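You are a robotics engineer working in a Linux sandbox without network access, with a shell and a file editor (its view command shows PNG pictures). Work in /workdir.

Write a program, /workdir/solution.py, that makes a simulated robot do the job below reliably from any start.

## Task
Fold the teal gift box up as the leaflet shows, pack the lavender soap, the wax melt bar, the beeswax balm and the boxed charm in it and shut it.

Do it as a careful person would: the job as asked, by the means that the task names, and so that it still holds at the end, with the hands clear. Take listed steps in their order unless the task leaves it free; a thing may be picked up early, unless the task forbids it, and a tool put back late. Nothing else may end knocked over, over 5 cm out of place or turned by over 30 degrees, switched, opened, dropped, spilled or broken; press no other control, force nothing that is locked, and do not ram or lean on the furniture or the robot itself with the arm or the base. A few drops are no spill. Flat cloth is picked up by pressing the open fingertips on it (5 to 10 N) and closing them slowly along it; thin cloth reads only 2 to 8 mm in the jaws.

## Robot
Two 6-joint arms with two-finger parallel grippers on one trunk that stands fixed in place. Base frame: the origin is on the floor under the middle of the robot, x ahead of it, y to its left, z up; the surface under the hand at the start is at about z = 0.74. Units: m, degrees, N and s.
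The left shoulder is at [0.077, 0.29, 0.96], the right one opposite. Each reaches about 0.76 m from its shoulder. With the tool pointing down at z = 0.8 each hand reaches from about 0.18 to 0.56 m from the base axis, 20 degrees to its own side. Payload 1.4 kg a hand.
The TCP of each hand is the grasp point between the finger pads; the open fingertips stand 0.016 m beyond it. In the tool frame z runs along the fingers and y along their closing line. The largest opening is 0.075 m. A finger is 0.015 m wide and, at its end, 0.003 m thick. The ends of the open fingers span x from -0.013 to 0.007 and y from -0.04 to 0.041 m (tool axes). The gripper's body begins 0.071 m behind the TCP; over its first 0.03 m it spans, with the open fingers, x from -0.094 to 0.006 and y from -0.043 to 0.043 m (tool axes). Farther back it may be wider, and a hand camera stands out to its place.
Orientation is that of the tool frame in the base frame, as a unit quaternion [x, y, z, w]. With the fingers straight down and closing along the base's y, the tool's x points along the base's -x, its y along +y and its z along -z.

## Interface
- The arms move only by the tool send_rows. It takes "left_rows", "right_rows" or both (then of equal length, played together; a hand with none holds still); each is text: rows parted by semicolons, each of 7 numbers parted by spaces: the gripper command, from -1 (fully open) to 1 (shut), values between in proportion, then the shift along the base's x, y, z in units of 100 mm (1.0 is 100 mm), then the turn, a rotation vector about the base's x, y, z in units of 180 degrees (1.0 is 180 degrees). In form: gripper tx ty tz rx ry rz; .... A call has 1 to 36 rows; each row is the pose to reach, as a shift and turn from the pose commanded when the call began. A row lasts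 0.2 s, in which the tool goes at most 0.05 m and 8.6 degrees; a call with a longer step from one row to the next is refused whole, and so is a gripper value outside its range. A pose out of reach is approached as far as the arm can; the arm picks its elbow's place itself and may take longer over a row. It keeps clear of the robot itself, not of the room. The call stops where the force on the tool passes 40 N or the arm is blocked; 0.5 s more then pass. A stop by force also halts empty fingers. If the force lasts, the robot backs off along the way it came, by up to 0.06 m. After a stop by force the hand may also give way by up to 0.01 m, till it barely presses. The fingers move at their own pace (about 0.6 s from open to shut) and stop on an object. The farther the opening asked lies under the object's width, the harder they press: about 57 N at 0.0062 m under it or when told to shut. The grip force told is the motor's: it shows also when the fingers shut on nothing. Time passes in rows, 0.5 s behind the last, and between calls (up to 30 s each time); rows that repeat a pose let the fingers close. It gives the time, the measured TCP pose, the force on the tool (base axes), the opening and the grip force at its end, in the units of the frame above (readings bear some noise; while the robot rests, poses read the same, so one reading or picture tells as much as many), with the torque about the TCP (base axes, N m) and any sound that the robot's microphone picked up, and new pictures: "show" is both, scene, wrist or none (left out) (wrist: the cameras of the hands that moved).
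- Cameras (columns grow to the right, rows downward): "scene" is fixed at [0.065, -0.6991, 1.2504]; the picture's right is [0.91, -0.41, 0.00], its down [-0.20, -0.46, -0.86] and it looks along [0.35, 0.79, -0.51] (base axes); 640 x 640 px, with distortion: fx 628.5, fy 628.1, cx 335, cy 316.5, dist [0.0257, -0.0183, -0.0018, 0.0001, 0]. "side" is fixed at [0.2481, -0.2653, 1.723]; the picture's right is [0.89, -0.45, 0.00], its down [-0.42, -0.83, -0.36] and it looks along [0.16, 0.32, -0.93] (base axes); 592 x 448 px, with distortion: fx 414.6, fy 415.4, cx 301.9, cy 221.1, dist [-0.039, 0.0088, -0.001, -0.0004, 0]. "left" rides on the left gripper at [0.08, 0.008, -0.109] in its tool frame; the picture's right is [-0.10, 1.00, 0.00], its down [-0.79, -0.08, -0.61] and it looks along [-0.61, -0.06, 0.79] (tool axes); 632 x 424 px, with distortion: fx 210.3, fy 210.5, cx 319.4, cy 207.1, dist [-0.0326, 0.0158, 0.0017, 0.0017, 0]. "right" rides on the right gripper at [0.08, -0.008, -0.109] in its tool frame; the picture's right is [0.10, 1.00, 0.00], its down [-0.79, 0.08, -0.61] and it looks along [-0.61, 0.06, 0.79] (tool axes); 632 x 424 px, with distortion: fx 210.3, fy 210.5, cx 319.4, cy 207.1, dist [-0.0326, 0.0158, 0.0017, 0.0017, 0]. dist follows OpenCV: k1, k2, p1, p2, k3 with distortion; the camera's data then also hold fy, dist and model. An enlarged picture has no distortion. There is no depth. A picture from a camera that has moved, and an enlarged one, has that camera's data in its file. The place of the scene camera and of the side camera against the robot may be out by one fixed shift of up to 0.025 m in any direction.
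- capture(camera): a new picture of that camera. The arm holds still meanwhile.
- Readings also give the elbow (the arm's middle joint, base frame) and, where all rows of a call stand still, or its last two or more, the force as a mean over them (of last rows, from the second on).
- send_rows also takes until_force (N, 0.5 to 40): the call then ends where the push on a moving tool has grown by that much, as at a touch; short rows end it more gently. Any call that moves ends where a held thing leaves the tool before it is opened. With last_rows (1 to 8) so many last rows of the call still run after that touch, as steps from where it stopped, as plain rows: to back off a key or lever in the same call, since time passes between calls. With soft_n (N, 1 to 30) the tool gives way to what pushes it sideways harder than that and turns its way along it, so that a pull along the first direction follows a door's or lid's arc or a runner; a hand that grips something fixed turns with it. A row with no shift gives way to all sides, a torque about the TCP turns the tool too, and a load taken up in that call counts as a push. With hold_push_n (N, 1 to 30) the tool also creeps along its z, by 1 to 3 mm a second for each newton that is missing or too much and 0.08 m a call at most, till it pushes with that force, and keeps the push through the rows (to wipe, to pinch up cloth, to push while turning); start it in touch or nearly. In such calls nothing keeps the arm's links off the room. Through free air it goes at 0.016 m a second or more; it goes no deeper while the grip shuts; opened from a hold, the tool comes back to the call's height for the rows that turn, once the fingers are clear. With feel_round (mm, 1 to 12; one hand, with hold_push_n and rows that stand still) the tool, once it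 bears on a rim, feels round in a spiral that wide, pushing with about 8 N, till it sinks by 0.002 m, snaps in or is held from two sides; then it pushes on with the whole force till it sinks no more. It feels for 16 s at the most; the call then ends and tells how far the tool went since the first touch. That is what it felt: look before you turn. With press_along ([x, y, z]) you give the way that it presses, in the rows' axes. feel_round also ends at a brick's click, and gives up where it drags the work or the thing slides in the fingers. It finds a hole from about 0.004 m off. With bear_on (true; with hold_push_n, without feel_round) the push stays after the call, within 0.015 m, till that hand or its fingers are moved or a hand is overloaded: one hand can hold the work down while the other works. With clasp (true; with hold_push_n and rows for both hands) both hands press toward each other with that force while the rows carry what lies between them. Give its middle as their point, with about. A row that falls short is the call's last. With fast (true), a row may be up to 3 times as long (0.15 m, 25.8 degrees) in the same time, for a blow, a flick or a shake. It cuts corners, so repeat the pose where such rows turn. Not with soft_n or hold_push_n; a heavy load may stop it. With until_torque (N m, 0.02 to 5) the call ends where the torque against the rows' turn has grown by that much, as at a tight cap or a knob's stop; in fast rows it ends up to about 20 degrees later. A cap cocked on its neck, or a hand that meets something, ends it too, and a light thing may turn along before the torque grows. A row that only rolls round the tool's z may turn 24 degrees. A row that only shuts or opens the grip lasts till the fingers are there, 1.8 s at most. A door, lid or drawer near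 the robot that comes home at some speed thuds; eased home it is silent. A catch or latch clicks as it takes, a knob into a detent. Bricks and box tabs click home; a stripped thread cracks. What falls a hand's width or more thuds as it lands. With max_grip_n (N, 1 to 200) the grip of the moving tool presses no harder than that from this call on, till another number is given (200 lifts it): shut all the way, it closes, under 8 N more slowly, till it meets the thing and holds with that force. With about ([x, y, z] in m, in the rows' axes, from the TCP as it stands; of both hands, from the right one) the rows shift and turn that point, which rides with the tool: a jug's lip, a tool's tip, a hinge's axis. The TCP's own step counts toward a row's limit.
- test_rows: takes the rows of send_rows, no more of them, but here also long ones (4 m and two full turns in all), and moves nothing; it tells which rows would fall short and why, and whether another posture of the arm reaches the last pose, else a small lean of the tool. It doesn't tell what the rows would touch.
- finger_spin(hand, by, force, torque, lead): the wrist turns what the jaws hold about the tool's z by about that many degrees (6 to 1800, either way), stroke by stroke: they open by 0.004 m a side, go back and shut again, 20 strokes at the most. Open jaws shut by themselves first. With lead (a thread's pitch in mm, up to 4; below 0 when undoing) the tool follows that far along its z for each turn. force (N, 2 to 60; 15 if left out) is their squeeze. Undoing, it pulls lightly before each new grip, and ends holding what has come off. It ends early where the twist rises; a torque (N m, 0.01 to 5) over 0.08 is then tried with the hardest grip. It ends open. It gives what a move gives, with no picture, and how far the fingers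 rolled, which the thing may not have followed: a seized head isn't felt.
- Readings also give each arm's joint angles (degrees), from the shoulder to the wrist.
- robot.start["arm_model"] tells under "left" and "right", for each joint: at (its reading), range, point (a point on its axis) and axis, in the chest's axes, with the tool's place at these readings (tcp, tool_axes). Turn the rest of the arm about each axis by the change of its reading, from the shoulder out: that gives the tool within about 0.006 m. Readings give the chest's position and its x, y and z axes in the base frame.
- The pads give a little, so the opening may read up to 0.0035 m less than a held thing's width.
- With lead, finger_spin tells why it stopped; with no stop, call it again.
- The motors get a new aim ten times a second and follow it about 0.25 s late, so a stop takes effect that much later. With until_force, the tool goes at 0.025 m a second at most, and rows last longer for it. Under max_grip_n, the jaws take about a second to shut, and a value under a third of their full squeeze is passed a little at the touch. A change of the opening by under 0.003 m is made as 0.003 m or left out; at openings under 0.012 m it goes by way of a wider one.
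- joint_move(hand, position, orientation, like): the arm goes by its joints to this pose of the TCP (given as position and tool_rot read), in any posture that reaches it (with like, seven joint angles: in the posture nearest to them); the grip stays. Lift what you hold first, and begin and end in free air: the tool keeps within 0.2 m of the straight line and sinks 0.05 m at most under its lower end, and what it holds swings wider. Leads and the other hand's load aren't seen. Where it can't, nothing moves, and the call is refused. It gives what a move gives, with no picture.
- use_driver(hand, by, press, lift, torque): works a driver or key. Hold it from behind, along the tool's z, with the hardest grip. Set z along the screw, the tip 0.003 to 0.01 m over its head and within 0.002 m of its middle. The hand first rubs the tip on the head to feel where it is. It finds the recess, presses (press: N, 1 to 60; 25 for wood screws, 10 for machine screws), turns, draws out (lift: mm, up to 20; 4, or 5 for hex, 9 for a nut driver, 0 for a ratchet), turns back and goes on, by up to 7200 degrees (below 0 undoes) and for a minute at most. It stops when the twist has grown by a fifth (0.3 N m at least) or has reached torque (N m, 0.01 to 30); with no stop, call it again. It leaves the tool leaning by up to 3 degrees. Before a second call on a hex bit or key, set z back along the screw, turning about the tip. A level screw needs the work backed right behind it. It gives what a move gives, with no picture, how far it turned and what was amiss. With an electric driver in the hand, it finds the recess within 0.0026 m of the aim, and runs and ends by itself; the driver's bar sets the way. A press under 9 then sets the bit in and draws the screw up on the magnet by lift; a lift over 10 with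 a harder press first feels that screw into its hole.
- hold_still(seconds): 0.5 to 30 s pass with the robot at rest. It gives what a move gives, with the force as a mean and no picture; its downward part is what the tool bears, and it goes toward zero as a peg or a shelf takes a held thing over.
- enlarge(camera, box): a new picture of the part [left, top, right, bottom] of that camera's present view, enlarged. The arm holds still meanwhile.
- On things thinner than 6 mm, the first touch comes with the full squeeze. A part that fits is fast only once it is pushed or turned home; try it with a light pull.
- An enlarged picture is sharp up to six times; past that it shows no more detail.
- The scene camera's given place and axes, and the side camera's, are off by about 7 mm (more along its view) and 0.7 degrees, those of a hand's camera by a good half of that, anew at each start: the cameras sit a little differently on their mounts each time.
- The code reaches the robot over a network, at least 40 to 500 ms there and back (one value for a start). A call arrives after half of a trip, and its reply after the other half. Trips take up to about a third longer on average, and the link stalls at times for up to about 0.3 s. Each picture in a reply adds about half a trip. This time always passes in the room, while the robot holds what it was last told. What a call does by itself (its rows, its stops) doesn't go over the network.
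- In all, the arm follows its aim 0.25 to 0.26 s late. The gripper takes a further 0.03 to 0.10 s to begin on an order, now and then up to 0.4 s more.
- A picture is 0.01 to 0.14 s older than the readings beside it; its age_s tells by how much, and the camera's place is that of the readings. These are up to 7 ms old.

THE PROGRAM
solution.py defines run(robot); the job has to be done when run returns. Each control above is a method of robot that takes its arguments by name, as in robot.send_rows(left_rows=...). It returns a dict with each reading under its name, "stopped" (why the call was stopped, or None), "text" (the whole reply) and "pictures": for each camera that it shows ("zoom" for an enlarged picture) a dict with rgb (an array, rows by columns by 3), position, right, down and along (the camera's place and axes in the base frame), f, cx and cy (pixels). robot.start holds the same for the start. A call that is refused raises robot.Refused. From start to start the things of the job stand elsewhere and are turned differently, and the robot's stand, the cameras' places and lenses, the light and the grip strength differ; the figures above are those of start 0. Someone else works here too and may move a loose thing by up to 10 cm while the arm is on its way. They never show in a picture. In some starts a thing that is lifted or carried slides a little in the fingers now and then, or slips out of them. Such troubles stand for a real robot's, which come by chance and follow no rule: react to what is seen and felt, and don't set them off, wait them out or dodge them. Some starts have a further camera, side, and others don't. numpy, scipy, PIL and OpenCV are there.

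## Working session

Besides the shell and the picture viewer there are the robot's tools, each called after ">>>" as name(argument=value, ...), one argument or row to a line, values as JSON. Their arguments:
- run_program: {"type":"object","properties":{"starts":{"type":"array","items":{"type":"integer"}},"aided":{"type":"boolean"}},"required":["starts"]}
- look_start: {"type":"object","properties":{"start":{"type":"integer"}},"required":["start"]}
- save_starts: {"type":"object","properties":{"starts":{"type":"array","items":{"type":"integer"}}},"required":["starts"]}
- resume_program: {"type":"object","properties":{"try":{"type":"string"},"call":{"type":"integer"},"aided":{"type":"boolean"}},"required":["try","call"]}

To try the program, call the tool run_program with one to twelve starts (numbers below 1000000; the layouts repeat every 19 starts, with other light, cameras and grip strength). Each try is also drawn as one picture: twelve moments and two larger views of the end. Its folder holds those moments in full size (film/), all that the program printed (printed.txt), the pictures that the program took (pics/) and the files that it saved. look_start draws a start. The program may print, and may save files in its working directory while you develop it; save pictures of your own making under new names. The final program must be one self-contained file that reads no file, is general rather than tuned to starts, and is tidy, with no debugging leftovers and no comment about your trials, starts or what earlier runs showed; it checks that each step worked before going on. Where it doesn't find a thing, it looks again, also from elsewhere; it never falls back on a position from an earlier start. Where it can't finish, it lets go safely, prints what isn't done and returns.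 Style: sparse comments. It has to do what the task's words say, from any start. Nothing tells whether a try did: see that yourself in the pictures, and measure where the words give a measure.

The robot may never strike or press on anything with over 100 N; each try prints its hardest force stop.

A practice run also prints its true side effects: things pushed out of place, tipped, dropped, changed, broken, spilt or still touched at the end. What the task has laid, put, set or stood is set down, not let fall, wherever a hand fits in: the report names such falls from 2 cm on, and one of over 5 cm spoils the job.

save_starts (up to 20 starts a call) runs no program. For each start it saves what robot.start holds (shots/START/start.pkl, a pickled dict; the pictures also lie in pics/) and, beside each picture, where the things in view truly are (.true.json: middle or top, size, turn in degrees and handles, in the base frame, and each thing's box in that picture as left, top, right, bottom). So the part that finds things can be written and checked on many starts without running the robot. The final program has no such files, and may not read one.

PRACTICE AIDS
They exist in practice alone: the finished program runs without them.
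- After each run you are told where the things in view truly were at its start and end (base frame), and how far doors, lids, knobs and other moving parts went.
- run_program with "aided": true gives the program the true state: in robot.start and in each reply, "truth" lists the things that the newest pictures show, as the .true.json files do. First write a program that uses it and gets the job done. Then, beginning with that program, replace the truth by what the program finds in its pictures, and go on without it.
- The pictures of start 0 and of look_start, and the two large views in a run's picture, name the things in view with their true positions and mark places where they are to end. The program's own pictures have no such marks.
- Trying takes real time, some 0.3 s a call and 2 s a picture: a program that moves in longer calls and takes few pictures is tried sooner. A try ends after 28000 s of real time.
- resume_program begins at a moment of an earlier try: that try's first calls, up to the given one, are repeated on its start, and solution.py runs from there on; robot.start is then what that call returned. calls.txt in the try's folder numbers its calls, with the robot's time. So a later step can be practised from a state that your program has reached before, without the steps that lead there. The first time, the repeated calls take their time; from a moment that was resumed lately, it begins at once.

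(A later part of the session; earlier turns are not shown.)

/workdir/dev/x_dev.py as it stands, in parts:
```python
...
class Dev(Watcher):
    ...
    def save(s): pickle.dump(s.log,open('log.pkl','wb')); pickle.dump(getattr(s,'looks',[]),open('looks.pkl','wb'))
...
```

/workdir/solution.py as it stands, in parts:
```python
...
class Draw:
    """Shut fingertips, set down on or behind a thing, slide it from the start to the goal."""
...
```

View /tmp/m.png

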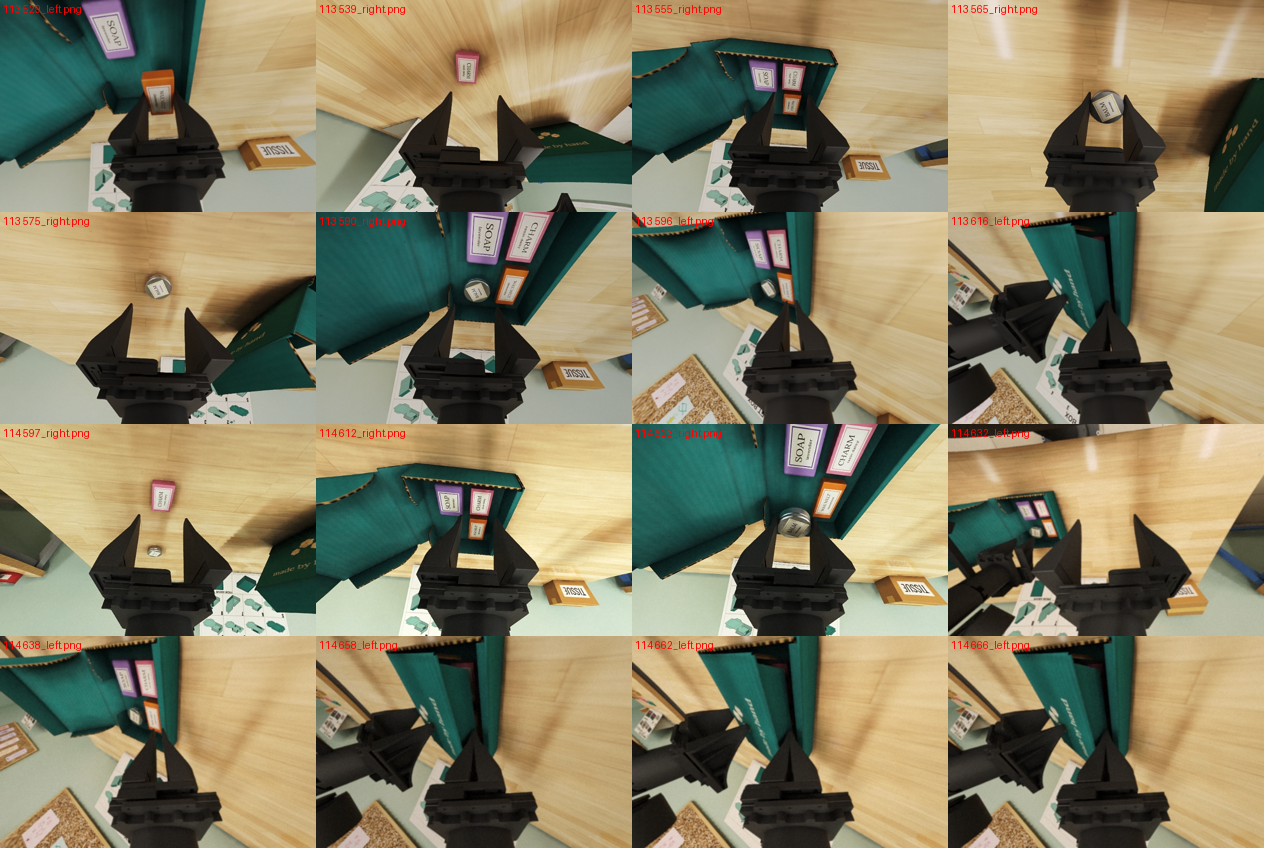

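>>> run_program(
  starts=[121,122,123,124,125,126,127,128,129,130],
  aided=false,
)

```text
start 121: the program ran to its end; ended at 1299 s after 644 calls; force stops 0; side effects: none; picture: runs/092_start121/film.png
truly, at the start (base frame, m): teal gift box middle [0.457, 0.132, 0.741], turned -113.0 degrees; lavender soap middle [0.707, 0.303, 0.749], turned 79.0 degrees; teal gift box inside top [0.459, 0.132, 0.743], turned -113.0 degrees; wax melt bar middle [0.43, 0.363, 0.748], turned 57.0 degrees; beeswax balm middle [0.419, -0.232, 0.749], turned 100.0 degrees; boxed charm middle [0.402, -0.069, 0.748], turned -81.0 degrees; teal gift box inner wall middle [0.318, 0.191, 0.741], turned to 0.0 degrees (shut 90.0, open 0.0); teal gift box wall top middle [0.342, 0.181, 0.741], turned to -0.0 degrees (shut 90.0, open 0.0); teal gift box front wall middle [0.366, 0.171, 0.741], turned to -0.0 degrees (shut 90.0, open 0.0); teal gift box left front ear middle [0.408, 0.277, 0.741], turned to -0.0 degrees (shut 90.0, open 0.0); teal gift box right front ear middle [0.319, 0.067, 0.741], turned to -0.0 degrees (shut 90.0, open 0.0); teal gift box left side middle [0.502, 0.238, 0.741], turned to 0.0 degrees (shut 90.0, open 0.0); teal gift box right side middle [0.413, 0.027, 0.741], turned to 0.0 degrees (shut 90.0, open 0.0); teal gift box right back ear middle [0.504, -0.011, 0.741], turned to 0.0 degrees (shut 90.0, open 0.0); teal gift box back wall middle [0.549, 0.094, 0.741], turned to -0.0 degrees (shut 90.0, open 0.0); teal gift box left back ear middle [0.592, 0.199, 0.741], turned to 0.0 degrees (shut 90.0, open 0.0)
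truly, at the end (base frame, m): teal gift box middle [0.386, 0.029, 0.741], turned -179.0 degrees; lavender soap middle [0.35, 0.002, 0.752], turned 1.0 degrees; teal gift box inside top [0.386, 0.027, 0.743], turned -179.0 degrees; wax melt bar middle [0.414, 0.063, 0.751], turned 1.0 degrees; beeswax balm middle [0.426, 0.001, 0.752], turned 102.0 degrees; boxed charm middle [0.341, 0.059, 0.751], turned 2.0 degrees; teal gift box wall top middle [0.384, 0.102, 0.787], turned to 79.6 degrees (shut 90.0, open 0.0); teal gift box right front ear middle [0.321, 0.1, 0.764], turned to 89.6 degrees (shut 90.0, open 0.0); teal gift box front wall middle [0.384, 0.105, 0.764], turned to 89.5 degrees (shut 90.0, open 0.0); teal gift box inner wall middle [0.384, 0.098, 0.766], turned to 99.3 degrees (shut 90.0, open 0.0); teal gift box lid flap middle [0.384, 0.094, 0.768], turned to 86.5 degrees (shut 90.0, open 0.0); teal gift box right back ear middle [0.322, -0.046, 0.764], turned to 89.4 degrees (shut 90.0, open 0.0); teal gift box back wall middle [0.388, -0.049, 0.764], turned to 87.3 degrees (shut 90.0, open 0.0); teal gift box lid middle [0.386, 0.022, 0.786], turned to 93.0 degrees (shut 90.0, open 0.0); teal gift box right side middle [0.294, 0.026, 0.764], turned to 90.3 degrees (shut 90.0, open 0.0); teal gift box left back ear middle [0.453, -0.043, 0.764], turned to 89.4 degrees (shut 90.0, open 0.0)
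truly, parts that move: teal gift box inner wall turns from 90 (shut) to 0 (open) degrees: 0 at the start, 0 to 110 on the way, 99.3 at the end; teal gift box wall top turns from 90 (shut) to 0 (open) degrees: -0 at the start, -0 to 97.7 on the way, 79.6 at the end; teal gift box front wall turns from 90 (shut) to 0 (open) degrees: -0 at the start, -0 to 90.6 on the way, 89.5 at the end; teal gift box left front ear turns from 90 (shut) to 0 (open) degrees: -0 at the start, -73.4 to 139 on the way, 89.6 at the end; teal gift box right front ear turns from 90 (shut) to 0 (open) degrees: -0 at the start, -75.1 to 139.8 on the way, 89.6 at the end; teal gift box left side turns from 90 (shut) to 0 (open) degrees: 0 at the start, 0 to 159.1 on the way, 90.3 at the end; teal gift box right side turns from 90 (shut) to 0 (open) degrees: 0 at the start, 0 to 159.6 on the way, 90.3 at the end; teal gift box right back ear turns from 90 (shut) to 0 (open) degrees: 0 at the start, -75.1 to 152.7 on the way, 89.4 at the end
Mishap: the fingers have missed an item

start 122: the program ran to its end; ended at 1341 s after 592 calls; force stops 0; side effects: none; picture: runs/092_start122/film.png
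truly, at the start (base frame, m): teal gift box middle [0.431, 0.062, 0.741], turned -120.0 degrees; lavender soap middle [0.514, 0.23, 0.749], turned 2.0 degrees; teal gift box inside top [0.433, 0.061, 0.743], turned -120.0 degrees; wax melt bar middle [0.505, 0.354, 0.748], turned 85.0 degrees; beeswax balm middle [0.339, -0.151, 0.749], turned -134.0 degrees; boxed charm middle [0.564, -0.248, 0.748], turned -47.0 degrees; teal gift box inner wall middle [0.3, 0.136, 0.741], turned to 0.0 degrees (shut 90.0, open 0.0); teal gift box wall top middle [0.322, 0.124, 0.741], turned to -0.0 degrees (shut 90.0, open 0.0); teal gift box front wall middle [0.345, 0.111, 0.741], turned to -0.0 degrees (shut 90.0, open 0.0); teal gift box right side middle [0.375, -0.037, 0.741], turned to 0.0 degrees (shut 90.0, open 0.0); teal gift box left front ear middle [0.399, 0.211, 0.741], turned to -0.0 degrees (shut 90.0, open 0.0); teal gift box right front ear middle [0.287, 0.013, 0.741], turned to -0.0 degrees (shut 90.0, open 0.0); teal gift box right back ear middle [0.461, -0.086, 0.741], turned to 0.0 degrees (shut 90.0, open 0.0); teal gift box left side middle [0.488, 0.161, 0.741], turned to 0.0 degrees (shut 90.0, open 0.0); teal gift box right lid wing middle [0.551, -0.125, 0.741], turned to 0.0 degrees (shut 90.0, open 0.0); teal gift box back wall middle [0.518, 0.013, 0.741], turned to -0.0 degrees (shut 90.0, open 0.0)
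truly, at the end (base frame, m): teal gift box middle [0.38, 0.018, 0.741], turned 178.0 degrees; lavender soap middle [0.34, -0.005, 0.752], turned -1.0 degrees; teal gift box inside top [0.38, 0.016, 0.743], turned 178.0 degrees; wax melt bar middle [0.413, 0.05, 0.751], turned -3.0 degrees; beeswax balm middle [0.419, -0.009, 0.752], turned -136.0 degrees; boxed charm middle [0.339, 0.048, 0.751], turned -1.0 degrees; teal gift box wall top middle [0.382, 0.092, 0.787], turned to 79.6 degrees (shut 90.0, open 0.0); teal gift box right front ear middle [0.32, 0.093, 0.763], turned to 89.6 degrees (shut 90.0, open 0.0); teal gift box front wall middle [0.383, 0.095, 0.764], turned to 89.5 degrees (shut 90.0, open 0.0); teal gift box inner wall middle [0.382, 0.088, 0.766], turned to 99.3 degrees (shut 90.0, open 0.0); teal gift box lid flap middle [0.382, 0.083, 0.768], turned to 86.7 degrees (shut 90.0, open 0.0); teal gift box left front ear middle [0.445, 0.09, 0.764], turned to 89.6 degrees (shut 90.0, open 0.0); teal gift box back wall middle [0.378, -0.059, 0.764], turned to 87.3 degrees (shut 90.0, open 0.0); teal gift box right back ear middle [0.313, -0.053, 0.763], turned to 89.8 degrees (shut 90.0, open 0.0); teal gift box left back ear middle [0.444, -0.057, 0.764], turned to 89.4 degrees (shut 90.0, open 0.0); teal gift box lid middle [0.38, 0.011, 0.786], turned to 92.8 degrees (shut 90.0, open 0.0)
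truly, parts that move: teal gift box inner wall turns from 90 (shut) to 0 (open) degrees: 0 at the start, 0 to 101.4 on the way, 99.3 at the end; teal gift box wall top turns from 90 (shut) to 0 (open) degrees: -0 at the start, -0 to 97.4 on the way, 79.6 at the end; teal gift box front wall turns from 90 (shut) to 0 (open) degrees: -0 at the start, -0 to 90.6 on the way, 89.5 at the end; teal gift box right side turns from 90 (shut) to 0 (open) degrees: 0 at the start, 0 to 159.4 on the way, 91.7 at the end; teal gift box left front ear turns from 90 (shut) to 0 (open) degrees: -0 at the start, -73.9 to 143 on the way, 89.6 at the end; teal gift box right front ear turns from 90 (shut) to 0 (open) degrees: -0 at the start, -74.5 to 139.5 on the way, 89.6 at the end; teal gift box right back ear turns from 90 (shut) to 0 (open) degrees: 0 at the start, -74.4 to 166.9 on the way, 89.8 at the end; teal gift box left side turns from 90 (shut) to 0 (open) degrees: 0 at the start, 0 to 159.3 on the way, 90.4 at the end

start 123: the program ran to its end; ended at 1383 s after 655 calls; force stops 0; side effects: none; picture: runs/092_start123/film.png
truly, at the start (base frame, m): teal gift box middle [0.475, 0.052, 0.741], turned 114.0 degrees; lavender soap middle [0.36, 0.277, 0.749], turned -22.0 degrees; teal gift box inside top [0.473, 0.052, 0.743], turned 114.0 degrees; wax melt bar middle [0.355, 0.432, 0.748], turned -111.0 degrees; beeswax balm middle [0.566, -0.187, 0.749], turned -43.0 degrees; boxed charm middle [0.474, -0.262, 0.748], turned 74.0 degrees; teal gift box right back ear middle [0.338, 0.116, 0.741], turned to 0.0 degrees (shut 90.0, open 0.0); teal gift box right side middle [0.428, 0.156, 0.741], turned to 0.0 degrees (shut 90.0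, open 0.0); teal gift box lid flap middle [0.217, -0.063, 0.741], turned to -0.0 degrees (shut 90.0, open 0.0); teal gift box lid middle [0.299, -0.027, 0.741], turned to -0.0 degrees (shut 90.0, open 0.0); teal gift box left lid wing middle [0.339, -0.123, 0.741], turned to 0.0 degrees (shut 90.0, open 0.0); teal gift box right lid wing middle [0.253, 0.067, 0.741], turned to 0.0 degrees (shut 90.0, open 0.0); teal gift box back wall middle [0.384, 0.012, 0.741], turned to -0.0 degrees (shut 90.0, open 0.0); teal gift box right front ear middle [0.521, 0.198, 0.741], turned to -0.0 degrees (shut 90.0, open 0.0); teal gift box left back ear middle [0.432, -0.092, 0.741], turned to 0.0 degrees (shut 90.0, open 0.0); teal gift box front wall middle [0.566, 0.093, 0.741], turned to -0.0 degrees (shut 90.0, open 0.0)
truly, at the end (base frame, m): teal gift box middle [0.386, 0.016, 0.741], turned 179.0 degrees; lavender soap middle [0.345, -0.007, 0.752], turned 0.0 degrees; teal gift box inside top [0.386, 0.015, 0.743], turned 179.0 degrees; wax melt bar middle [0.421, 0.049, 0.751], turned 178.0 degrees; beeswax balm middle [0.425, -0.01, 0.752], turned -44.0 degrees; boxed charm middle [0.343, 0.046, 0.751], turned -1.0 degrees; teal gift box wall top middle [0.387, 0.09, 0.787], turned to 80.9 degrees (shut 90.0, open 0.0); teal gift box right front ear middle [0.324, 0.091, 0.764], turned to 89.6 degrees (shut 90.0, open 0.0); teal gift box front wall middle [0.387, 0.093, 0.764], turned to 89.4 degrees (shut 90.0, open 0.0); teal gift box inner wall middle [0.387, 0.086, 0.765], turned to 98.0 degrees (shut 90.0, open 0.0); teal gift box lid flap middle [0.387, 0.082, 0.768], turned to 86.6 degrees (shut 90.0, open 0.0); teal gift box left front ear middle [0.45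, 0.088, 0.764], turned to 89.6 degrees (shut 90.0, open 0.0); teal gift box right back ear middle [0.318, -0.056, 0.764], turned to 89.5 degrees (shut 90.0, open 0.0); teal gift box back wall middle [0.384, -0.061, 0.764], turned to 87.3 degrees (shut 90.0, open 0.0); teal gift box left back ear middle [0.45, -0.059, 0.764], turned to 89.4 degrees (shut 90.0, open 0.0); teal gift box right side middle [0.294, 0.018, 0.764], turned to 89.2 degrees (shut 90.0, open 0.0)
truly, parts that move: teal gift box right back ear turns from 90 (shut) to 0 (open) degrees: 0 at the start, -73.3 to 142.5 on the way, 89.5 at the end; teal gift box right side turns from 90 (shut) to 0 (open) degrees: 0 at the start, 0 to 159.1 on the way, 89.2 at the end; teal gift box lid flap turns from 90 (shut) to 0 (open) degrees: -0 at the start, -0 to 107.5 on the way, 86.6 at the end; teal gift box lid turns from 90 (shut) to 0 (open) degrees: -0 at the start, -2.5 to 93 on the way, 93 at the end; teal gift box left lid wing turns from 90 (shut) to 0 (open) degrees: 0 at the start, 0 to 172 on the way, 101.2 at the end; teal gift box right lid wing turns from 90 (shut) to 0 (open) degrees: 0 at the start, 0 to 172 on the way, 100 at the end; teal gift box back wall turns from 90 (shut) to 0 (open) degrees: -0 at the start, -1.3 to 90.6 on the way, 87.3 at the end; teal gift box right front ear turns from 90 (shut) to 0 (open) degrees: -0 at the start, -73.4 to 139.8 on the way, 89.6 at the end
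Mishap: stopped in row 3 (right hand): the held thing left the tool; the commanded pose is now the measured one
Mishap: stopped in row 1 (left hand): the held thing left the tool; the commanded pose is now the measured one

start 124: the program ran to its end; ended at 1250 s after 635 calls; force stops 0; side effects: none; picture: runs/092_start124/film.png
truly, at the start (base frame, m): teal gift box middle [0.395, -0.013, 0.741], turned -127.0 degrees; lavender soap middle [0.383, 0.273, 0.749], turned -148.0 degrees; teal gift box inside top [0.397, -0.014, 0.743], turned -127.0 degrees; wax melt bar middle [0.566, 0.121, 0.748], turned 25.0 degrees; beeswax balm middle [0.548, -0.384, 0.749], turned 138.0 degrees; boxed charm middle [0.321, -0.274, 0.748], turned -143.0 degrees; teal gift box right back ear middle [0.407, -0.163, 0.741], turned to 0.0 degrees (shut 90.0, open 0.0); teal gift box right side middle [0.327, -0.105, 0.741], turned to 0.0 degrees (shut 90.0, open 0.0); teal gift box right lid wing middle [0.491, -0.213, 0.741], turned to 0.0 degrees (shut 90.0, open 0.0); teal gift box inner wall middle [0.274, 0.077, 0.741], turned to 0.0 degrees (shut 90.0, open 0.0); teal gift box wall top middle [0.295, 0.062, 0.741], turned to -0.0 degrees (shut 90.0, open 0.0); teal gift box front wall middle [0.315, 0.046, 0.741], turned to -0.0 degrees (shut 90.0, open 0.0); teal gift box back wall middle [0.475, -0.072, 0.741], turned to -0.0 degrees (shut 90.0, open 0.0); teal gift box right front ear middle [0.246, -0.044, 0.741], turned to -0.0 degrees (shut 90.0, open 0.0); teal gift box left front ear middle [0.381, 0.139, 0.741], turned to -0.0 degrees (shut 90.0, open 0.0); teal gift box lid middle [0.55, -0.128, 0.741], turned to 0.0 degrees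 (shut 90.0, open 0.0)
truly, at the end (base frame, m): teal gift box middle [0.382, 0.02, 0.741], turned 179.0 degrees; lavender soap middle [0.348, -0.003, 0.752], turned 180.0 degrees; teal gift box inside top [0.382, 0.018, 0.743], turned 179.0 degrees; wax melt bar middle [0.412, 0.051, 0.751], turned -2.0 degrees; beeswax balm middle [0.42, -0.006, 0.752], turned 136.0 degrees; boxed charm middle [0.338, 0.049, 0.751], turned 179.0 degrees; teal gift box wall top middle [0.384, 0.093, 0.787], turned to 79.2 degrees (shut 90.0, open 0.0); teal gift box right front ear middle [0.321, 0.094, 0.764], turned to 89.6 degrees (shut 90.0, open 0.0); teal gift box front wall middle [0.384, 0.097, 0.764], turned to 89.5 degrees (shut 90.0, open 0.0); teal gift box inner wall middle [0.384, 0.089, 0.766], turned to 99.7 degrees (shut 90.0, open 0.0); teal gift box lid flap middle [0.383, 0.085, 0.769], turned to 86.9 degrees (shut 90.0, open 0.0); teal gift box left front ear middle [0.446, 0.092, 0.764], turned to 89.6 degrees (shut 90.0, open 0.0); teal gift box back wall middle [0.38, -0.058, 0.764], turned to 87.2 degrees (shut 90.0, open 0.0); teal gift box right back ear middle [0.314, -0.052, 0.764], turned to 89.4 degrees (shut 90.0, open 0.0); teal gift box left back ear middle [0.446, -0.055, 0.764], turned to 89.4 degrees (shut 90.0, open 0.0); teal gift box lid middle [0.382, 0.013, 0.787], turned to 92.7 degrees (shut 90.0, open 0.0)
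truly, parts that move: teal gift box right back ear turns from 90 (shut) to 0 (open) degrees: 0 at the start, -74.8 to 162.6 on the way, 89.4 at the end; teal gift box right side turns from 90 (shut) to 0 (open) degrees: 0 at the start, 0 to 159.5 on the way, 90.2 at the end; teal gift box right lid wing turns from 90 (shut) to 0 (open) degrees: 0 at the start, 0 to 172 on the way, 100.9 at the end; teal gift box inner wall turns from 90 (shut) to 0 (open) degrees: 0 at the start, 0 to 110.3 on the way, 99.7 at the end; teal gift box wall top turns from 90 (shut) to 0 (open) degrees: -0 at the start, -0 to 97.4 on the way, 79.2 at the end; teal gift box front wall turns from 90 (shut) to 0 (open) degrees: -0 at the start, -0 to 90.6 on the way, 89.5 at the end; teal gift box back wall turns from 90 (shut) to 0 (open) degrees: -0 at the start, -1.2 to 90.6 on the way, 87.2 at the end; teal gift box right front ear turns from 90 (shut) to 0 (open) degrees: -0 at the start, -74.8 to 143.8 on the way, 89.6 at the end
Mishap: stopped in row 11 (left hand): the held thing left the tool; the commanded pose is now the measured one

start 125: the program ran to its end; ended at 1206 s after 612 calls; force stops 0; side effects: none; picture: runs/092_start125/film.png
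truly, at the start (base frame, m): teal gift box middle [0.321, -0.014, 0.741], turned -98.0 degrees; lavender soap middle [0.537, 0.291, 0.749], turned 97.0 degrees; teal gift box inside top [0.323, -0.014, 0.743], turned -98.0 degrees; wax melt bar middle [0.45, 0.259, 0.748], turned 10.0 degrees; beeswax balm middle [0.235, -0.243, 0.749], turned 24.0 degrees; boxed charm middle [0.4, -0.397, 0.748], turned -47.0 degrees; teal gift box left side middle [0.337, 0.099, 0.741], turned to 0.0 degrees (shut 90.0, open 0.0); teal gift box right back ear middle [0.403, -0.141, 0.741], turned to 0.0 degrees (shut 90.0, open 0.0); teal gift box right side middle [0.305, -0.127, 0.741], turned to 0.0 degrees (shut 90.0, open 0.0); teal gift box left front ear middle [0.236, 0.113, 0.741], turned to -0.0 degrees (shut 90.0, open 0.0); teal gift box left back ear middle [0.435, 0.085, 0.741], turned to 0.0 degrees (shut 90.0, open 0.0); teal gift box front wall middle [0.223, 0.0, 0.741], turned to -0.0 degrees (shut 90.0, open 0.0); teal gift box right lid wing middle [0.5, -0.145, 0.741], turned to 0.0 degrees (shut 90.0, open 0.0); teal gift box back wall middle [0.419, -0.028, 0.741], turned to -0.0 degrees (shut 90.0, open 0.0); teal gift box wall top middle [0.197, 0.004, 0.741], turned to -0.0 degrees (shut 90.0, open 0.0); teal gift box right front ear middle [0.204, -0.113, 0.741], turned to -0.0 degrees (shut 90.0, open 0.0)
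truly, at the end (base frame, m): teal gift box middle [0.378, 0.02, 0.741], turned -179.0 degrees; lavender soap middle [0.337, -0.008, 0.752], turned -179.0 degrees; teal gift box inside top [0.379, 0.018, 0.743], turned -179.0 degrees; wax melt bar middle [0.406, 0.052, 0.751], turned 1.0 degrees; beeswax balm middle [0.419, -0.007, 0.752], turned 23.0 degrees; boxed charm middle [0.331, 0.047, 0.751], turned 1.0 degrees; teal gift box wall top middle [0.377, 0.093, 0.787], turned to 80.0 degrees (shut 90.0, open 0.0); teal gift box right front ear middle [0.315, 0.092, 0.764], turned to 89.6 degrees (shut 90.0, open 0.0); teal gift box front wall middle [0.377, 0.097, 0.764], turned to 89.5 degrees (shut 90.0, open 0.0); teal gift box inner wall middle [0.377, 0.09, 0.766], turned to 99.0 degrees (shut 90.0, open 0.0); teal gift box lid flap middle [0.378, 0.085, 0.769], turned to 87.0 degrees (shut 90.0, open 0.0); teal gift box left front ear middle [0.44, 0.094, 0.764], turned to 89.6 degrees (shut 90.0, open 0.0); teal gift box right back ear middle [0.314, -0.055, 0.764], turned to 89.4 degrees (shut 90.0, open 0.0); teal gift box back wall middle [0.38, -0.058, 0.764], turned to 87.2 degrees (shut 90.0, open 0.0); teal gift box left back ear middle [0.446, -0.053, 0.764], turned to 89.4 degrees (shut 90.0, open 0.0); teal gift box lid middle [0.379, 0.013, 0.787], turned to 92.5 degrees (shut 90.0, open 0.0)
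truly, parts that move: teal gift box left side turns from 90 (shut) to 0 (open) degrees: 0 at the start, 0 to 159.8 on the way, 90.1 at the end; teal gift box right back ear turns from 90 (shut) to 0 (open) degrees: 0 at the start, -74.3 to 155.8 on the way, 89.4 at the end; teal gift box right side turns from 90 (shut) to 0 (open) degrees: 0 at the start, 0 to 159.4 on the way, 90.1 at the end; teal gift box left front ear turns from 90 (shut) to 0 (open) degrees: -0 at the start, -75.5 to 137.6 on the way, 89.6 at the end; teal gift box left back ear turns from 90 (shut) to 0 (open) degrees: 0 at the start, -75.5 to 159.5 on the way, 89.4 at the end; teal gift box front wall turns from 90 (shut) to 0 (open) degrees: -0 at the start, -0 to 90.6 on the way, 89.5 at the end; teal gift box right lid wing turns from 90 (shut) to 0 (open) degrees: 0 at the start, 0 to 172 on the way, 100.9 at the end; teal gift box back wall turns from 90 (shut) to 0 (open) degrees: -0 at the start, -0.6 to 90.6 on the way, 87.2 at the end

start 126: the program ran to its end; ended at 1212 s after 609 calls; force stops 0; side effects: none; picture: runs/092_start126/film.png
truly, at the start (base frame, m): teal gift box middle [0.451, 0.06, 0.741], turned 68.0 degrees; lavender soap middle [0.318, 0.307, 0.749], turned 5.0 degrees; teal gift box inside top [0.449, 0.061, 0.743], turned 68.0 degrees; wax melt bar middle [0.65, 0.221, 0.748], turned 50.0 degrees; beeswax balm middle [0.53, -0.179, 0.749], turned 113.0 degrees; boxed charm middle [0.385, -0.249, 0.748], turned -9.0 degrees; teal gift box right lid wing middle [0.307, 0.23, 0.741], turned to 0.0 degrees (shut 90.0, open 0.0); teal gift box right back ear middle [0.402, 0.203, 0.741], turned to 0.0 degrees (shut 90.0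, open 0.0); teal gift box lid middle [0.271, 0.132, 0.741], turned to -0.0 degrees (shut 90.0, open 0.0); teal gift box back wall middle [0.359, 0.097, 0.741], turned to -0.0 degrees (shut 90.0, open 0.0); teal gift box left back ear middle [0.317, -0.009, 0.741], turned to 0.0 degrees (shut 90.0, open 0.0); teal gift box left side middle [0.408, -0.046, 0.741], turned to 0.0 degrees (shut 90.0, open 0.0); teal gift box right side middle [0.493, 0.166, 0.741], turned to 0.0 degrees (shut 90.0, open 0.0); teal gift box lid flap middle [0.188, 0.166, 0.741], turned to -0.0 degrees (shut 90.0, open 0.0); teal gift box left lid wing middle [0.23, 0.037, 0.741], turned to 0.0 degrees (shut 90.0, open 0.0); teal gift box left front ear middle [0.503, -0.083, 0.741], turned to -0.0 degrees (shut 90.0, open 0.0)
truly, at the end (base frame, m): teal gift box middle [0.385, 0.014, 0.741], turned 180.0 degrees; lavender soap middle [0.348, -0.01, 0.752], turned 1.0 degrees; teal gift box inside top [0.385, 0.012, 0.743], turned 180.0 degrees; wax melt bar middle [0.415, 0.047, 0.751], turned 0.0 degrees; beeswax balm middle [0.425, -0.012, 0.752], turned 112.0 degrees; boxed charm middle [0.341, 0.043, 0.751], turned -1.0 degrees; teal gift box wall top middle [0.386, 0.087, 0.787], turned to 80.0 degrees (shut 90.0, open 0.0); teal gift box right front ear middle [0.323, 0.087, 0.764], turned to 89.6 degrees (shut 90.0, open 0.0); teal gift box front wall middle [0.386, 0.09, 0.764], turned to 89.5 degrees (shut 90.0, open 0.0); teal gift box inner wall middle [0.386, 0.083, 0.766], turned to 99.0 degrees (shut 90.0, open 0.0); teal gift box lid flap middle [0.386, 0.079, 0.768], turned to 86.7 degrees (shut 90.0, open 0.0); teal gift box left front ear middle [0.449, 0.087, 0.764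], turned to 89.6 degrees (shut 90.0, open 0.0); teal gift box right back ear middle [0.319, -0.059, 0.763], turned to 89.4 degrees (shut 90.0, open 0.0); teal gift box back wall middle [0.385, -0.064, 0.764], turned to 87.2 degrees (shut 90.0, open 0.0); teal gift box left back ear middle [0.451, -0.06, 0.764], turned to 89.4 degrees (shut 90.0, open 0.0); teal gift box lid middle [0.385, 0.007, 0.786], turned to 92.8 degrees (shut 90.0, open 0.0)
truly, parts that move: teal gift box right lid wing turns from 90 (shut) to 0 (open) degrees: 0 at the start, 0 to 172 on the way, 99.7 at the end; teal gift box right back ear turns from 90 (shut) to 0 (open) degrees: 0 at the start, -73.5 to 151.2 on the way, 89.4 at the end; teal gift box lid turns from 90 (shut) to 0 (open) degrees: -0 at the start, -0.9 to 92.8 on the way, 92.8 at the end; teal gift box back wall turns from 90 (shut) to 0 (open) degrees: -0 at the start, -0.9 to 90.6 on the way, 87.2 at the end; teal gift box left back ear turns from 90 (shut) to 0 (open) degrees: 0 at the start, -74.7 to 153.8 on the way, 89.4 at the end; teal gift box left side turns from 90 (shut) to 0 (open) degrees: 0 at the start, 0 to 159.5 on the way, 90.1 at the end; teal gift box right side turns from 90 (shut) to 0 (open) degrees: 0 at the start, 0 to 159.1 on the way, 91 at the end; teal gift box lid flap turns from 90 (shut) to 0 (open) degrees: -0 at the start, -0 to 108 on the way, 86.7 at the end

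start 127: the program ran to its end; ended at 1434 s after 651 calls; force stops 0; side effects: none; picture: runs/092_start127/film.png
truly, at the start (base frame, m): teal gift box middle [0.313, -0.028, 0.741], turned -66.0 degrees; lavender soap middle [0.403, 0.256, 0.749], turned -150.0 degrees; teal gift box inside top [0.315, -0.027, 0.743], turned -66.0 degrees; wax melt bar middle [0.209, 0.185, 0.748], turned -75.0 degrees; beeswax balm middle [0.231, -0.285, 0.749], turned 94.0 degrees; boxed charm middle [0.389, -0.203, 0.748], turned 86.0 degrees; teal gift box left back ear middle [0.356, 0.117, 0.741], turned to 0.0 degrees (shut 90.0, open 0.0); teal gift box left side middle [0.266, 0.076, 0.741], turned to 0.0 degrees (shut 90.0, open 0.0); teal gift box right side middle [0.36, -0.132, 0.741], turned to 0.0 degrees (shut 90.0, open 0.0); teal gift box right front ear middle [0.268, -0.174, 0.741], turned to -0.0 degrees (shut 90.0, open 0.0); teal gift box back wall middle [0.403, 0.013, 0.741], turned to -0.0 degrees (shut 90.0, open 0.0); teal gift box left lid wing middle [0.448, 0.148, 0.741], turned to 0.0 degrees (shut 90.0, open 0.0); teal gift box right back ear middle [0.45, -0.091, 0.741], turned to 0.0 degrees (shut 90.0, open 0.0); teal gift box left front ear middle [0.173, 0.034, 0.741], turned to -0.0 degrees (shut 90.0, open 0.0); teal gift box lid middle [0.489, 0.052, 0.741], turned to 0.0 degrees (shut 90.0, open 0.0); teal gift box front wall middle [0.223, -0.069, 0.741], turned to -0.0 degrees (shut 90.0, open 0.0)
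truly, at the end (base frame, m): teal gift box middle [0.384, 0.021, 0.741], turned 179.0 degrees; lavender soap middle [0.347, -0.002, 0.752], turned -179.0 degrees; teal gift box inside top [0.384, 0.02, 0.743], turned 179.0 degrees; wax melt bar middle [0.414, 0.054, 0.751], turned -1.0 degrees; beeswax balm middle [0.425, -0.007, 0.752], turned 151.0 degrees; boxed charm middle [0.339, 0.05, 0.751], turned -1.0 degrees; teal gift box wall top middle [0.385, 0.095, 0.787], turned to 79.6 degrees (shut 90.0, open 0.0); teal gift box right front ear middle [0.322, 0.096, 0.764], turned to 89.6 degrees (shut 90.0, open 0.0); teal gift box front wall middle [0.385, 0.098, 0.764], turned to 89.5 degrees (shut 90.0, open 0.0); teal gift box inner wall middle [0.385, 0.091, 0.766], turned to 99.4 degrees (shut 90.0, open 0.0); teal gift box lid flap middle [0.385, 0.087, 0.769], turned to 86.9 degrees (shut 90.0, open 0.0); teal gift box left front ear middle [0.448, 0.094, 0.764], turned to 89.6 degrees (shut 90.0, open 0.0); teal gift box right back ear middle [0.317, -0.051, 0.764], turned to 89.4 degrees (shut 90.0, open 0.0); teal gift box back wall middle [0.383, -0.056, 0.764], turned to 87.2 degrees (shut 90.0, open 0.0); teal gift box left back ear middle [0.449, -0.053, 0.764], turned to 89.4 degrees (shut 90.0, open 0.0); teal gift box lid middle [0.384, 0.014, 0.787], turned to 92.7 degrees (shut 90.0, open 0.0)
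truly, parts that move: teal gift box left back ear turns from 90 (shut) to 0 (open) degrees: 0 at the start, -73 to 160.9 on the way, 89.4 at the end; teal gift box left side turns from 90 (shut) to 0 (open) degrees: 0 at the start, 0 to 159 on the way, 90.1 at the end; teal gift box right side turns from 90 (shut) to 0 (open) degrees: 0 at the start, 0 to 159.6 on the way, 90.1 at the end; teal gift box right front ear turns from 90 (shut) to 0 (open) degrees: -0 at the start, -75 to 136.6 on the way, 89.6 at the end; teal gift box back wall turns from 90 (shut) to 0 (open) degrees: -0 at the start, -0.8 to 90.6 on the way, 87.2 at the end; teal gift box left lid wing turns from 90 (shut) to 0 (open) degrees: 0 at the start, 0 to 172 on the way, 100.8 at the end; teal gift box right back ear turns from 90 (shut) to 0 (open) degrees: 0 at the start, -75 to 154.1 on the way, 89.4 at the end; teal gift box left front ear turns from 90 (shut) to 0 (open) degrees: -0 at the start, -73 to 141.5 on the way, 89.6 at the end
Mishap: the right lid wing has not stayed folded

start 128: the program ran to its end; ended at 1256 s after 593 calls; force stops 0; side effects: none; picture: runs/092_start128/film.png
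truly, at the start (base frame, m): teal gift box middle [0.39, -0.075, 0.741], turned 121.0 degrees; lavender soap middle [0.35, 0.122, 0.749], turned 35.0 degrees; teal gift box inside top [0.388, -0.076, 0.743], turned 121.0 degrees; wax melt bar middle [0.276, 0.219, 0.748], turned 133.0 degrees; beeswax balm middle [0.405, -0.414, 0.749], turned 173.0 degrees; boxed charm middle [0.376, -0.304, 0.748], turned -64.0 degrees; teal gift box left back ear middle [0.363, -0.224, 0.741], turned to 0.0 degrees (shut 90.0, open 0.0); teal gift box left lid wing middle [0.274, -0.265, 0.741], turned to 0.0 degrees (shut 90.0, open 0.0); teal gift box right side middle [0.332, 0.023, 0.741], turned to 0.0 degrees (shut 90.0, open 0.0); teal gift box right front ear middle [0.419, 0.075, 0.741], turned to -0.0 degrees (shut 90.0, open 0.0); teal gift box back wall middle [0.304, -0.126, 0.741], turned to -0.0 degrees (shut 90.0, open 0.0); teal gift box lid middle [0.224, -0.174, 0.741], turned to -0.0 degrees (shut 90.0, open 0.0); teal gift box right back ear middle [0.247, -0.028, 0.741], turned to 0.0 degrees (shut 90.0, open 0.0); teal gift box left side middle [0.448, -0.174, 0.741], turned to 0.0 degrees (shut 90.0, open 0.0); teal gift box lid flap middle [0.147, -0.219, 0.741], turned to -0.0 degrees (shut 90.0, open 0.0); teal gift box front wall middle [0.475, -0.025, 0.741], turned to -0.0 degrees (shut 90.0, open 0.0)
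truly, at the end (base frame, m): teal gift box middle [0.379, 0.028, 0.741], turned 180.0 degrees; lavender soap middle [0.339, 0.004, 0.752], turned 0.0 degrees; teal gift box inside top [0.379, 0.026, 0.743], turned 180.0 degrees; wax melt bar middle [0.408, 0.061, 0.751], turned 180.0 degrees; boxed charm middle [0.336, 0.056, 0.751], turned 0.0 degrees; teal gift box wall top middle [0.379, 0.101, 0.787], turned to 79.1 degrees (shut 90.0, open 0.0); teal gift box right front ear middle [0.316, 0.101, 0.764], turned to 89.6 degrees (shut 90.0, open 0.0); teal gift box front wall middle [0.379, 0.104, 0.764], turned to 89.5 degrees (shut 90.0, open 0.0); teal gift box inner wall middle [0.379, 0.097, 0.766], turned to 99.8 degrees (shut 90.0, open 0.0); teal gift box lid flap middle [0.379, 0.093, 0.768], turned to 86.7 degrees (shut 90.0, open 0.0); teal gift box left front ear middle [0.442, 0.101, 0.764], turned to 89.6 degrees (shut 90.0, open 0.0); teal gift box right back ear middle [0.312, -0.045, 0.764], turned to 89.4 degrees (shut 90.0, open 0.0); teal gift box back wall middle [0.378, -0.05, 0.764], turned to 87.3 degrees (shut 90.0, open 0.0); teal gift box left back ear middle [0.444, -0.046, 0.764], turned to 89.4 degrees (shut 90.0, open 0.0); teal gift box lid middle [0.379, 0.02, 0.786], turned to 92.8 degrees (shut 90.0, open 0.0); teal gift box right side middle [0.287, 0.028, 0.764], turned to 89.9 degrees (shut 90.0, open 0.0)
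truly, parts that move: teal gift box left back ear turns from 90 (shut) to 0 (open) degrees: 0 at the start, -75 to 153.6 on the way, 89.4 at the end; teal gift box left lid wing turns from 90 (shut) to 0 (open) degrees: 0 at the start, 0 to 172 on the way, 101.2 at the end; teal gift box right side turns from 90 (shut) to 0 (open) degrees: 0 at the start, 0 to 159.7 on the way, 89.9 at the end; teal gift box right front ear turns from 90 (shut) to 0 (open) degrees: -0 at the start, -75.3 to 138.2 on the way, 89.6 at the end; teal gift box back wall turns from 90 (shut) to 0 (open) degrees: -0 at the start, -1.1 to 90.6 on the way, 87.3 at the end; teal gift box lid turns from 90 (shut) to 0 (open) degrees: -0 at the start, -0.6 to 92.8 on the way, 92.8 at the end; teal gift box right back ear turns from 90 (shut) to 0 (open) degrees: 0 at the start, -75.2 to 147.9 on the way, 89.4 at the end; teal gift box left side turns from 90 (shut) to 0 (open) degrees: 0 at the start, 0 to 159.6 on the way, 90.1 at the end

start 129: the program ran to its end; ended at 1218 s after 583 calls; force stops 0; side effects: none; picture: runs/092_start129/film.png
truly, at the start (base frame, m): teal gift box middle [0.397, 0.058, 0.741], turned -101.0 degrees; lavender soap middle [0.335, 0.296, 0.749], turned 76.0 degrees; teal gift box inside top [0.399, 0.058, 0.743], turned -101.0 degrees; wax melt bar middle [0.584, 0.235, 0.748], turned -92.0 degrees; beeswax balm middle [0.302, -0.153, 0.749], turned -6.0 degrees; boxed charm middle [0.344, -0.28, 0.748], turned -56.0 degrees; teal gift box left front ear middle [0.318, 0.19, 0.741], turned to 0.0 degrees (shut 90.0, open 0.0); teal gift box right side middle [0.376, -0.054, 0.741], turned to -0.0 degrees (shut 90.0,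 open 0.0); teal gift box right front ear middle [0.276, -0.034, 0.741], turned to 0.0 degrees (shut 90.0, open 0.0); teal gift box left side middle [0.418, 0.171, 0.741], turned to -0.0 degrees (shut 90.0, open 0.0); teal gift box front wall middle [0.299, 0.077, 0.741], turned to 0.0 degrees (shut 90.0, open 0.0); teal gift box wall top middle [0.274, 0.082, 0.741], turned to 0.0 degrees (shut 90.0, open 0.0); teal gift box inner wall middle [0.249, 0.087, 0.741], turned to 0.0 degrees (shut 90.0, open 0.0); teal gift box right back ear middle [0.472, -0.072, 0.741], turned to 0.0 degrees (shut 90.0, open 0.0); teal gift box left back ear middle [0.515, 0.152, 0.741], turned to 0.0 degrees (shut 90.0, open 0.0); teal gift box back wall middle [0.495, 0.04, 0.741], turned to 0.0 degrees (shut 90.0, open 0.0)
truly, at the end (base frame, m): teal gift box middle [0.381, 0.014, 0.741], turned 179.0 degrees; lavender soap middle [0.34, -0.01, 0.752], turned 0.0 degrees; teal gift box inside top [0.381, 0.013, 0.743], turned 179.0 degrees; wax melt bar middle [0.411, 0.046, 0.751], turned 179.0 degrees; beeswax balm middle [0.422, -0.012, 0.752], turned 33.0 degrees; boxed charm middle [0.337, 0.042, 0.751], turned -1.0 degrees; teal gift box wall top middle [0.382, 0.088, 0.787], turned to 81.5 degrees (shut 90.0, open 0.0); teal gift box right front ear middle [0.319, 0.089, 0.764], turned to 89.6 degrees (shut 90.0, open 0.0); teal gift box front wall middle [0.382, 0.091, 0.764], turned to 89.4 degrees (shut 90.0, open 0.0); teal gift box inner wall middle [0.382, 0.084, 0.765], turned to 97.6 degrees (shut 90.0, open 0.0); teal gift box lid flap middle [0.382, 0.08, 0.769], turned to 86.9 degrees (shut 90.0, open 0.0); teal gift box left front ear middle [0.445, 0.087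, 0.764], turned to 89.6 degrees (shut 90.0, open 0.0); teal gift box back wall middle [0.38, -0.063, 0.764], turned to 87.2 degrees (shut 90.0, open 0.0); teal gift box right back ear middle [0.314, -0.058, 0.764], turned to 89.4 degrees (shut 90.0, open 0.0); teal gift box left back ear middle [0.446, -0.06, 0.764], turned to 89.4 degrees (shut 90.0, open 0.0); teal gift box lid middle [0.381, 0.007, 0.787], turned to 92.6 degrees (shut 90.0, open 0.0)
truly, parts that move: teal gift box left front ear turns from 90 (shut) to 0 (open) degrees: 0 at the start, -75.8 to 139.9 on the way, 89.6 at the end; teal gift box right side turns from 90 (shut) to 0 (open) degrees: -0 at the start, -0 to 159 on the way, 90.1 at the end; teal gift box right front ear turns from 90 (shut) to 0 (open) degrees: 0 at the start, -73.1 to 138.3 on the way, 89.6 at the end; teal gift box left side turns from 90 (shut) to 0 (open) degrees: -0 at the start, -0 to 159.8 on the way, 90.1 at the end; teal gift box front wall turns from 90 (shut) to 0 (open) degrees: 0 at the start, 0 to 90.6 on the way, 89.4 at the end; teal gift box wall top turns from 90 (shut) to 0 (open) degrees: 0 at the start, 0 to 97.5 on the way, 81.5 at the end; teal gift box inner wall turns from 90 (shut) to 0 (open) degrees: 0 at the start, 0 to 101.4 on the way, 97.6 at the end; teal gift box right back ear turns from 90 (shut) to 0 (open) degrees: 0 at the start, -73 to 149.9 on the way, 89.4 at the end

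start 130: the program ran to its end; ended at 1203 s after 599 calls; force stops 0; side effects: none; picture: runs/092_start130/film.png
truly, at the start (base frame, m): teal gift box middle [0.451, 0.058, 0.741], turned -82.0 degrees; lavender soap middle [0.328, 0.288, 0.749], turned -68.0 degrees; teal gift box inside top [0.452, 0.058, 0.743], turned -82.0 degrees; wax melt bar middle [0.422, 0.271, 0.748], turned 2.0 degrees; beeswax balm middle [0.467, -0.134, 0.749], turned 49.0 degrees; boxed charm middle [0.282, -0.126, 0.748], turned -81.0 degrees; teal gift box right front ear middle [0.366, -0.069, 0.741], turned to -0.0 degrees (shut 90.0, open 0.0); teal gift box inner wall middle [0.301, 0.037, 0.741], turned to 0.0 degrees (shut 90.0, open 0.0); teal gift box wall top middle [0.327, 0.04, 0.741], turned to -0.0 degrees (shut 90.0, open 0.0); teal gift box left side middle [0.435, 0.171, 0.741], turned to 0.0 degrees (shut 90.0, open 0.0); teal gift box front wall middle [0.352, 0.044, 0.741], turned to -0.0 degrees (shut 90.0, open 0.0); teal gift box left front ear middle [0.334, 0.156, 0.741], turned to -0.0 degrees (shut 90.0, open 0.0); teal gift box right side middle [0.467, -0.055, 0.741], turned to 0.0 degrees (shut 90.0, open 0.0); teal gift box left back ear middle [0.532, 0.184, 0.741], turned to 0.0 degrees (shut 90.0, open 0.0); teal gift box right back ear middle [0.564, -0.041, 0.741], turned to 0.0 degrees (shut 90.0, open 0.0); teal gift box left lid wing middle [0.63, 0.188, 0.741], turned to 0.0 degrees (shut 90.0, open 0.0)
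truly, at the end (base frame, m): teal gift box middle [0.383, 0.023, 0.741], turned 180.0 degrees; lavender soap middle [0.345, -0.001, 0.752], turned 0.0 degrees; teal gift box inside top [0.383, 0.022, 0.743], turned 180.0 degrees; wax melt bar middle [0.415, 0.055, 0.751], turned 0.0 degrees; beeswax balm middle [0.424, -0.003, 0.752], turned 71.0 degrees; boxed charm middle [0.338, 0.055, 0.751], turned 0.0 degrees; teal gift box wall top middle [0.383, 0.097, 0.787], turned to 78.6 degrees (shut 90.0, open 0.0); teal gift box right front ear middle [0.321, 0.097, 0.764], turned to 89.6 degrees (shut 90.0, open 0.0); teal gift box front wall middle [0.383, 0.1, 0.764], turned to 89.5 degrees (shut 90.0, open 0.0); teal gift box inner wall middle [0.383, 0.093, 0.766], turned to 100.3 degrees (shut 90.0, open 0.0); teal gift box lid flap middle [0.383, 0.089, 0.769], turned to 87.0 degrees (shut 90.0, open 0.0); teal gift box left front ear middle [0.446, 0.097, 0.764], turned to 89.6 degrees (shut 90.0, open 0.0); teal gift box back wall middle [0.383, -0.054, 0.764], turned to 87.3 degrees (shut 90.0, open 0.0); teal gift box right back ear middle [0.317, -0.05, 0.764], turned to 90.4 degrees (shut 90.0, open 0.0); teal gift box lid middle [0.383, 0.016, 0.787], turned to 92.5 degrees (shut 90.0, open 0.0); teal gift box right lid wing middle [0.299, 0.019, 0.77], turned to 98.4 degrees (shut 90.0, open 0.0)
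truly, parts that move: teal gift box right front ear turns from 90 (shut) to 0 (open) degrees: -0 at the start, -73.3 to 136.4 on the way, 89.6 at the end; teal gift box inner wall turns from 90 (shut) to 0 (open) degrees: 0 at the start, 0 to 101.9 on the way, 100.3 at the end; teal gift box wall top turns from 90 (shut) to 0 (open) degrees: -0 at the start, -0 to 97.3 on the way, 78.6 at the end; teal gift box left side turns from 90 (shut) to 0 (open) degrees: 0 at the start, 0 to 159.3 on the way, 90.1 at the end; teal gift box front wall turns from 90 (shut) to 0 (open) degrees: -0 at the start, -0 to 90.6 on the way, 89.5 at the end; teal gift box left front ear turns from 90 (shut) to 0 (open) degrees: -0 at the start, -74 to 148.1 on the way, 89.6 at the end; teal gift box right side turns from 90 (shut) to 0 (open) degrees: 0 at the start, 0 to 159.1 on the way, 90.1 at the end; teal gift box left back ear turns from 90 (shut) to 0 (open) degrees: 0 at the start, -73.9 to 172 on the way, 90.3 at the end
```

```bash
cd /workdir; cmp solution.py runs/092_start130/solution.py && cmp solution.py runs/091_start111/solution.py && echo same; cat > /tmp/last2.py <<'EOF'
import sys,glob,os,json
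import numpy as np
from PIL import Image, ImageDraw
runs=sorted(glob.glob('/workdir/runs/09[12]_start*'))
W,H=316,212
im=Image.new('RGB',(W*4,H*5))
for r,run in enumerate(runs):
    ps=sorted(glob.glob(run+'/pics/*_right.png')+glob.glob(run+'/pics/*_left.png'),key=lambda p:int(os.path.basename(p).split('_')[0]))
    best=None
    for p in ps[-22:]:
        import cv2
        a=cv2.cvtColor(np.array(Image.open(p).convert('RGB')),cv2.COLOR_RGB2HSV).astype(int)
        purple=((a[...,0]>125)&(a[...,0]<152)&(a[...,1]>50)&(a[...,2]>90)).sum()
        pink=((a[...,0]>158)&(a[...,0]<178)&(a[...,1]>70)&(a[...,2]>110)).sum()
        if purple>500 and pink>300: best=p
    t=Image.open(best).convert('RGB').resize((W,H)); ImageDraw.Draw(t).text((3,3),run[-3:]+' '+os.path.basename(best),fill=(255,0,0))
    im.paste(t,((r%4)*W,(r//4)*H))
im.save('/tmp/m.png')
EOF
python3 /tmp/last2.py; for d in 091_start115 092_start123 092_start124; do echo $d; grep -n -i "left the tool\|stopped" runs/$d/calls.txt | head; done
```

```text
same
091_start115
092_start123
092_start124
```

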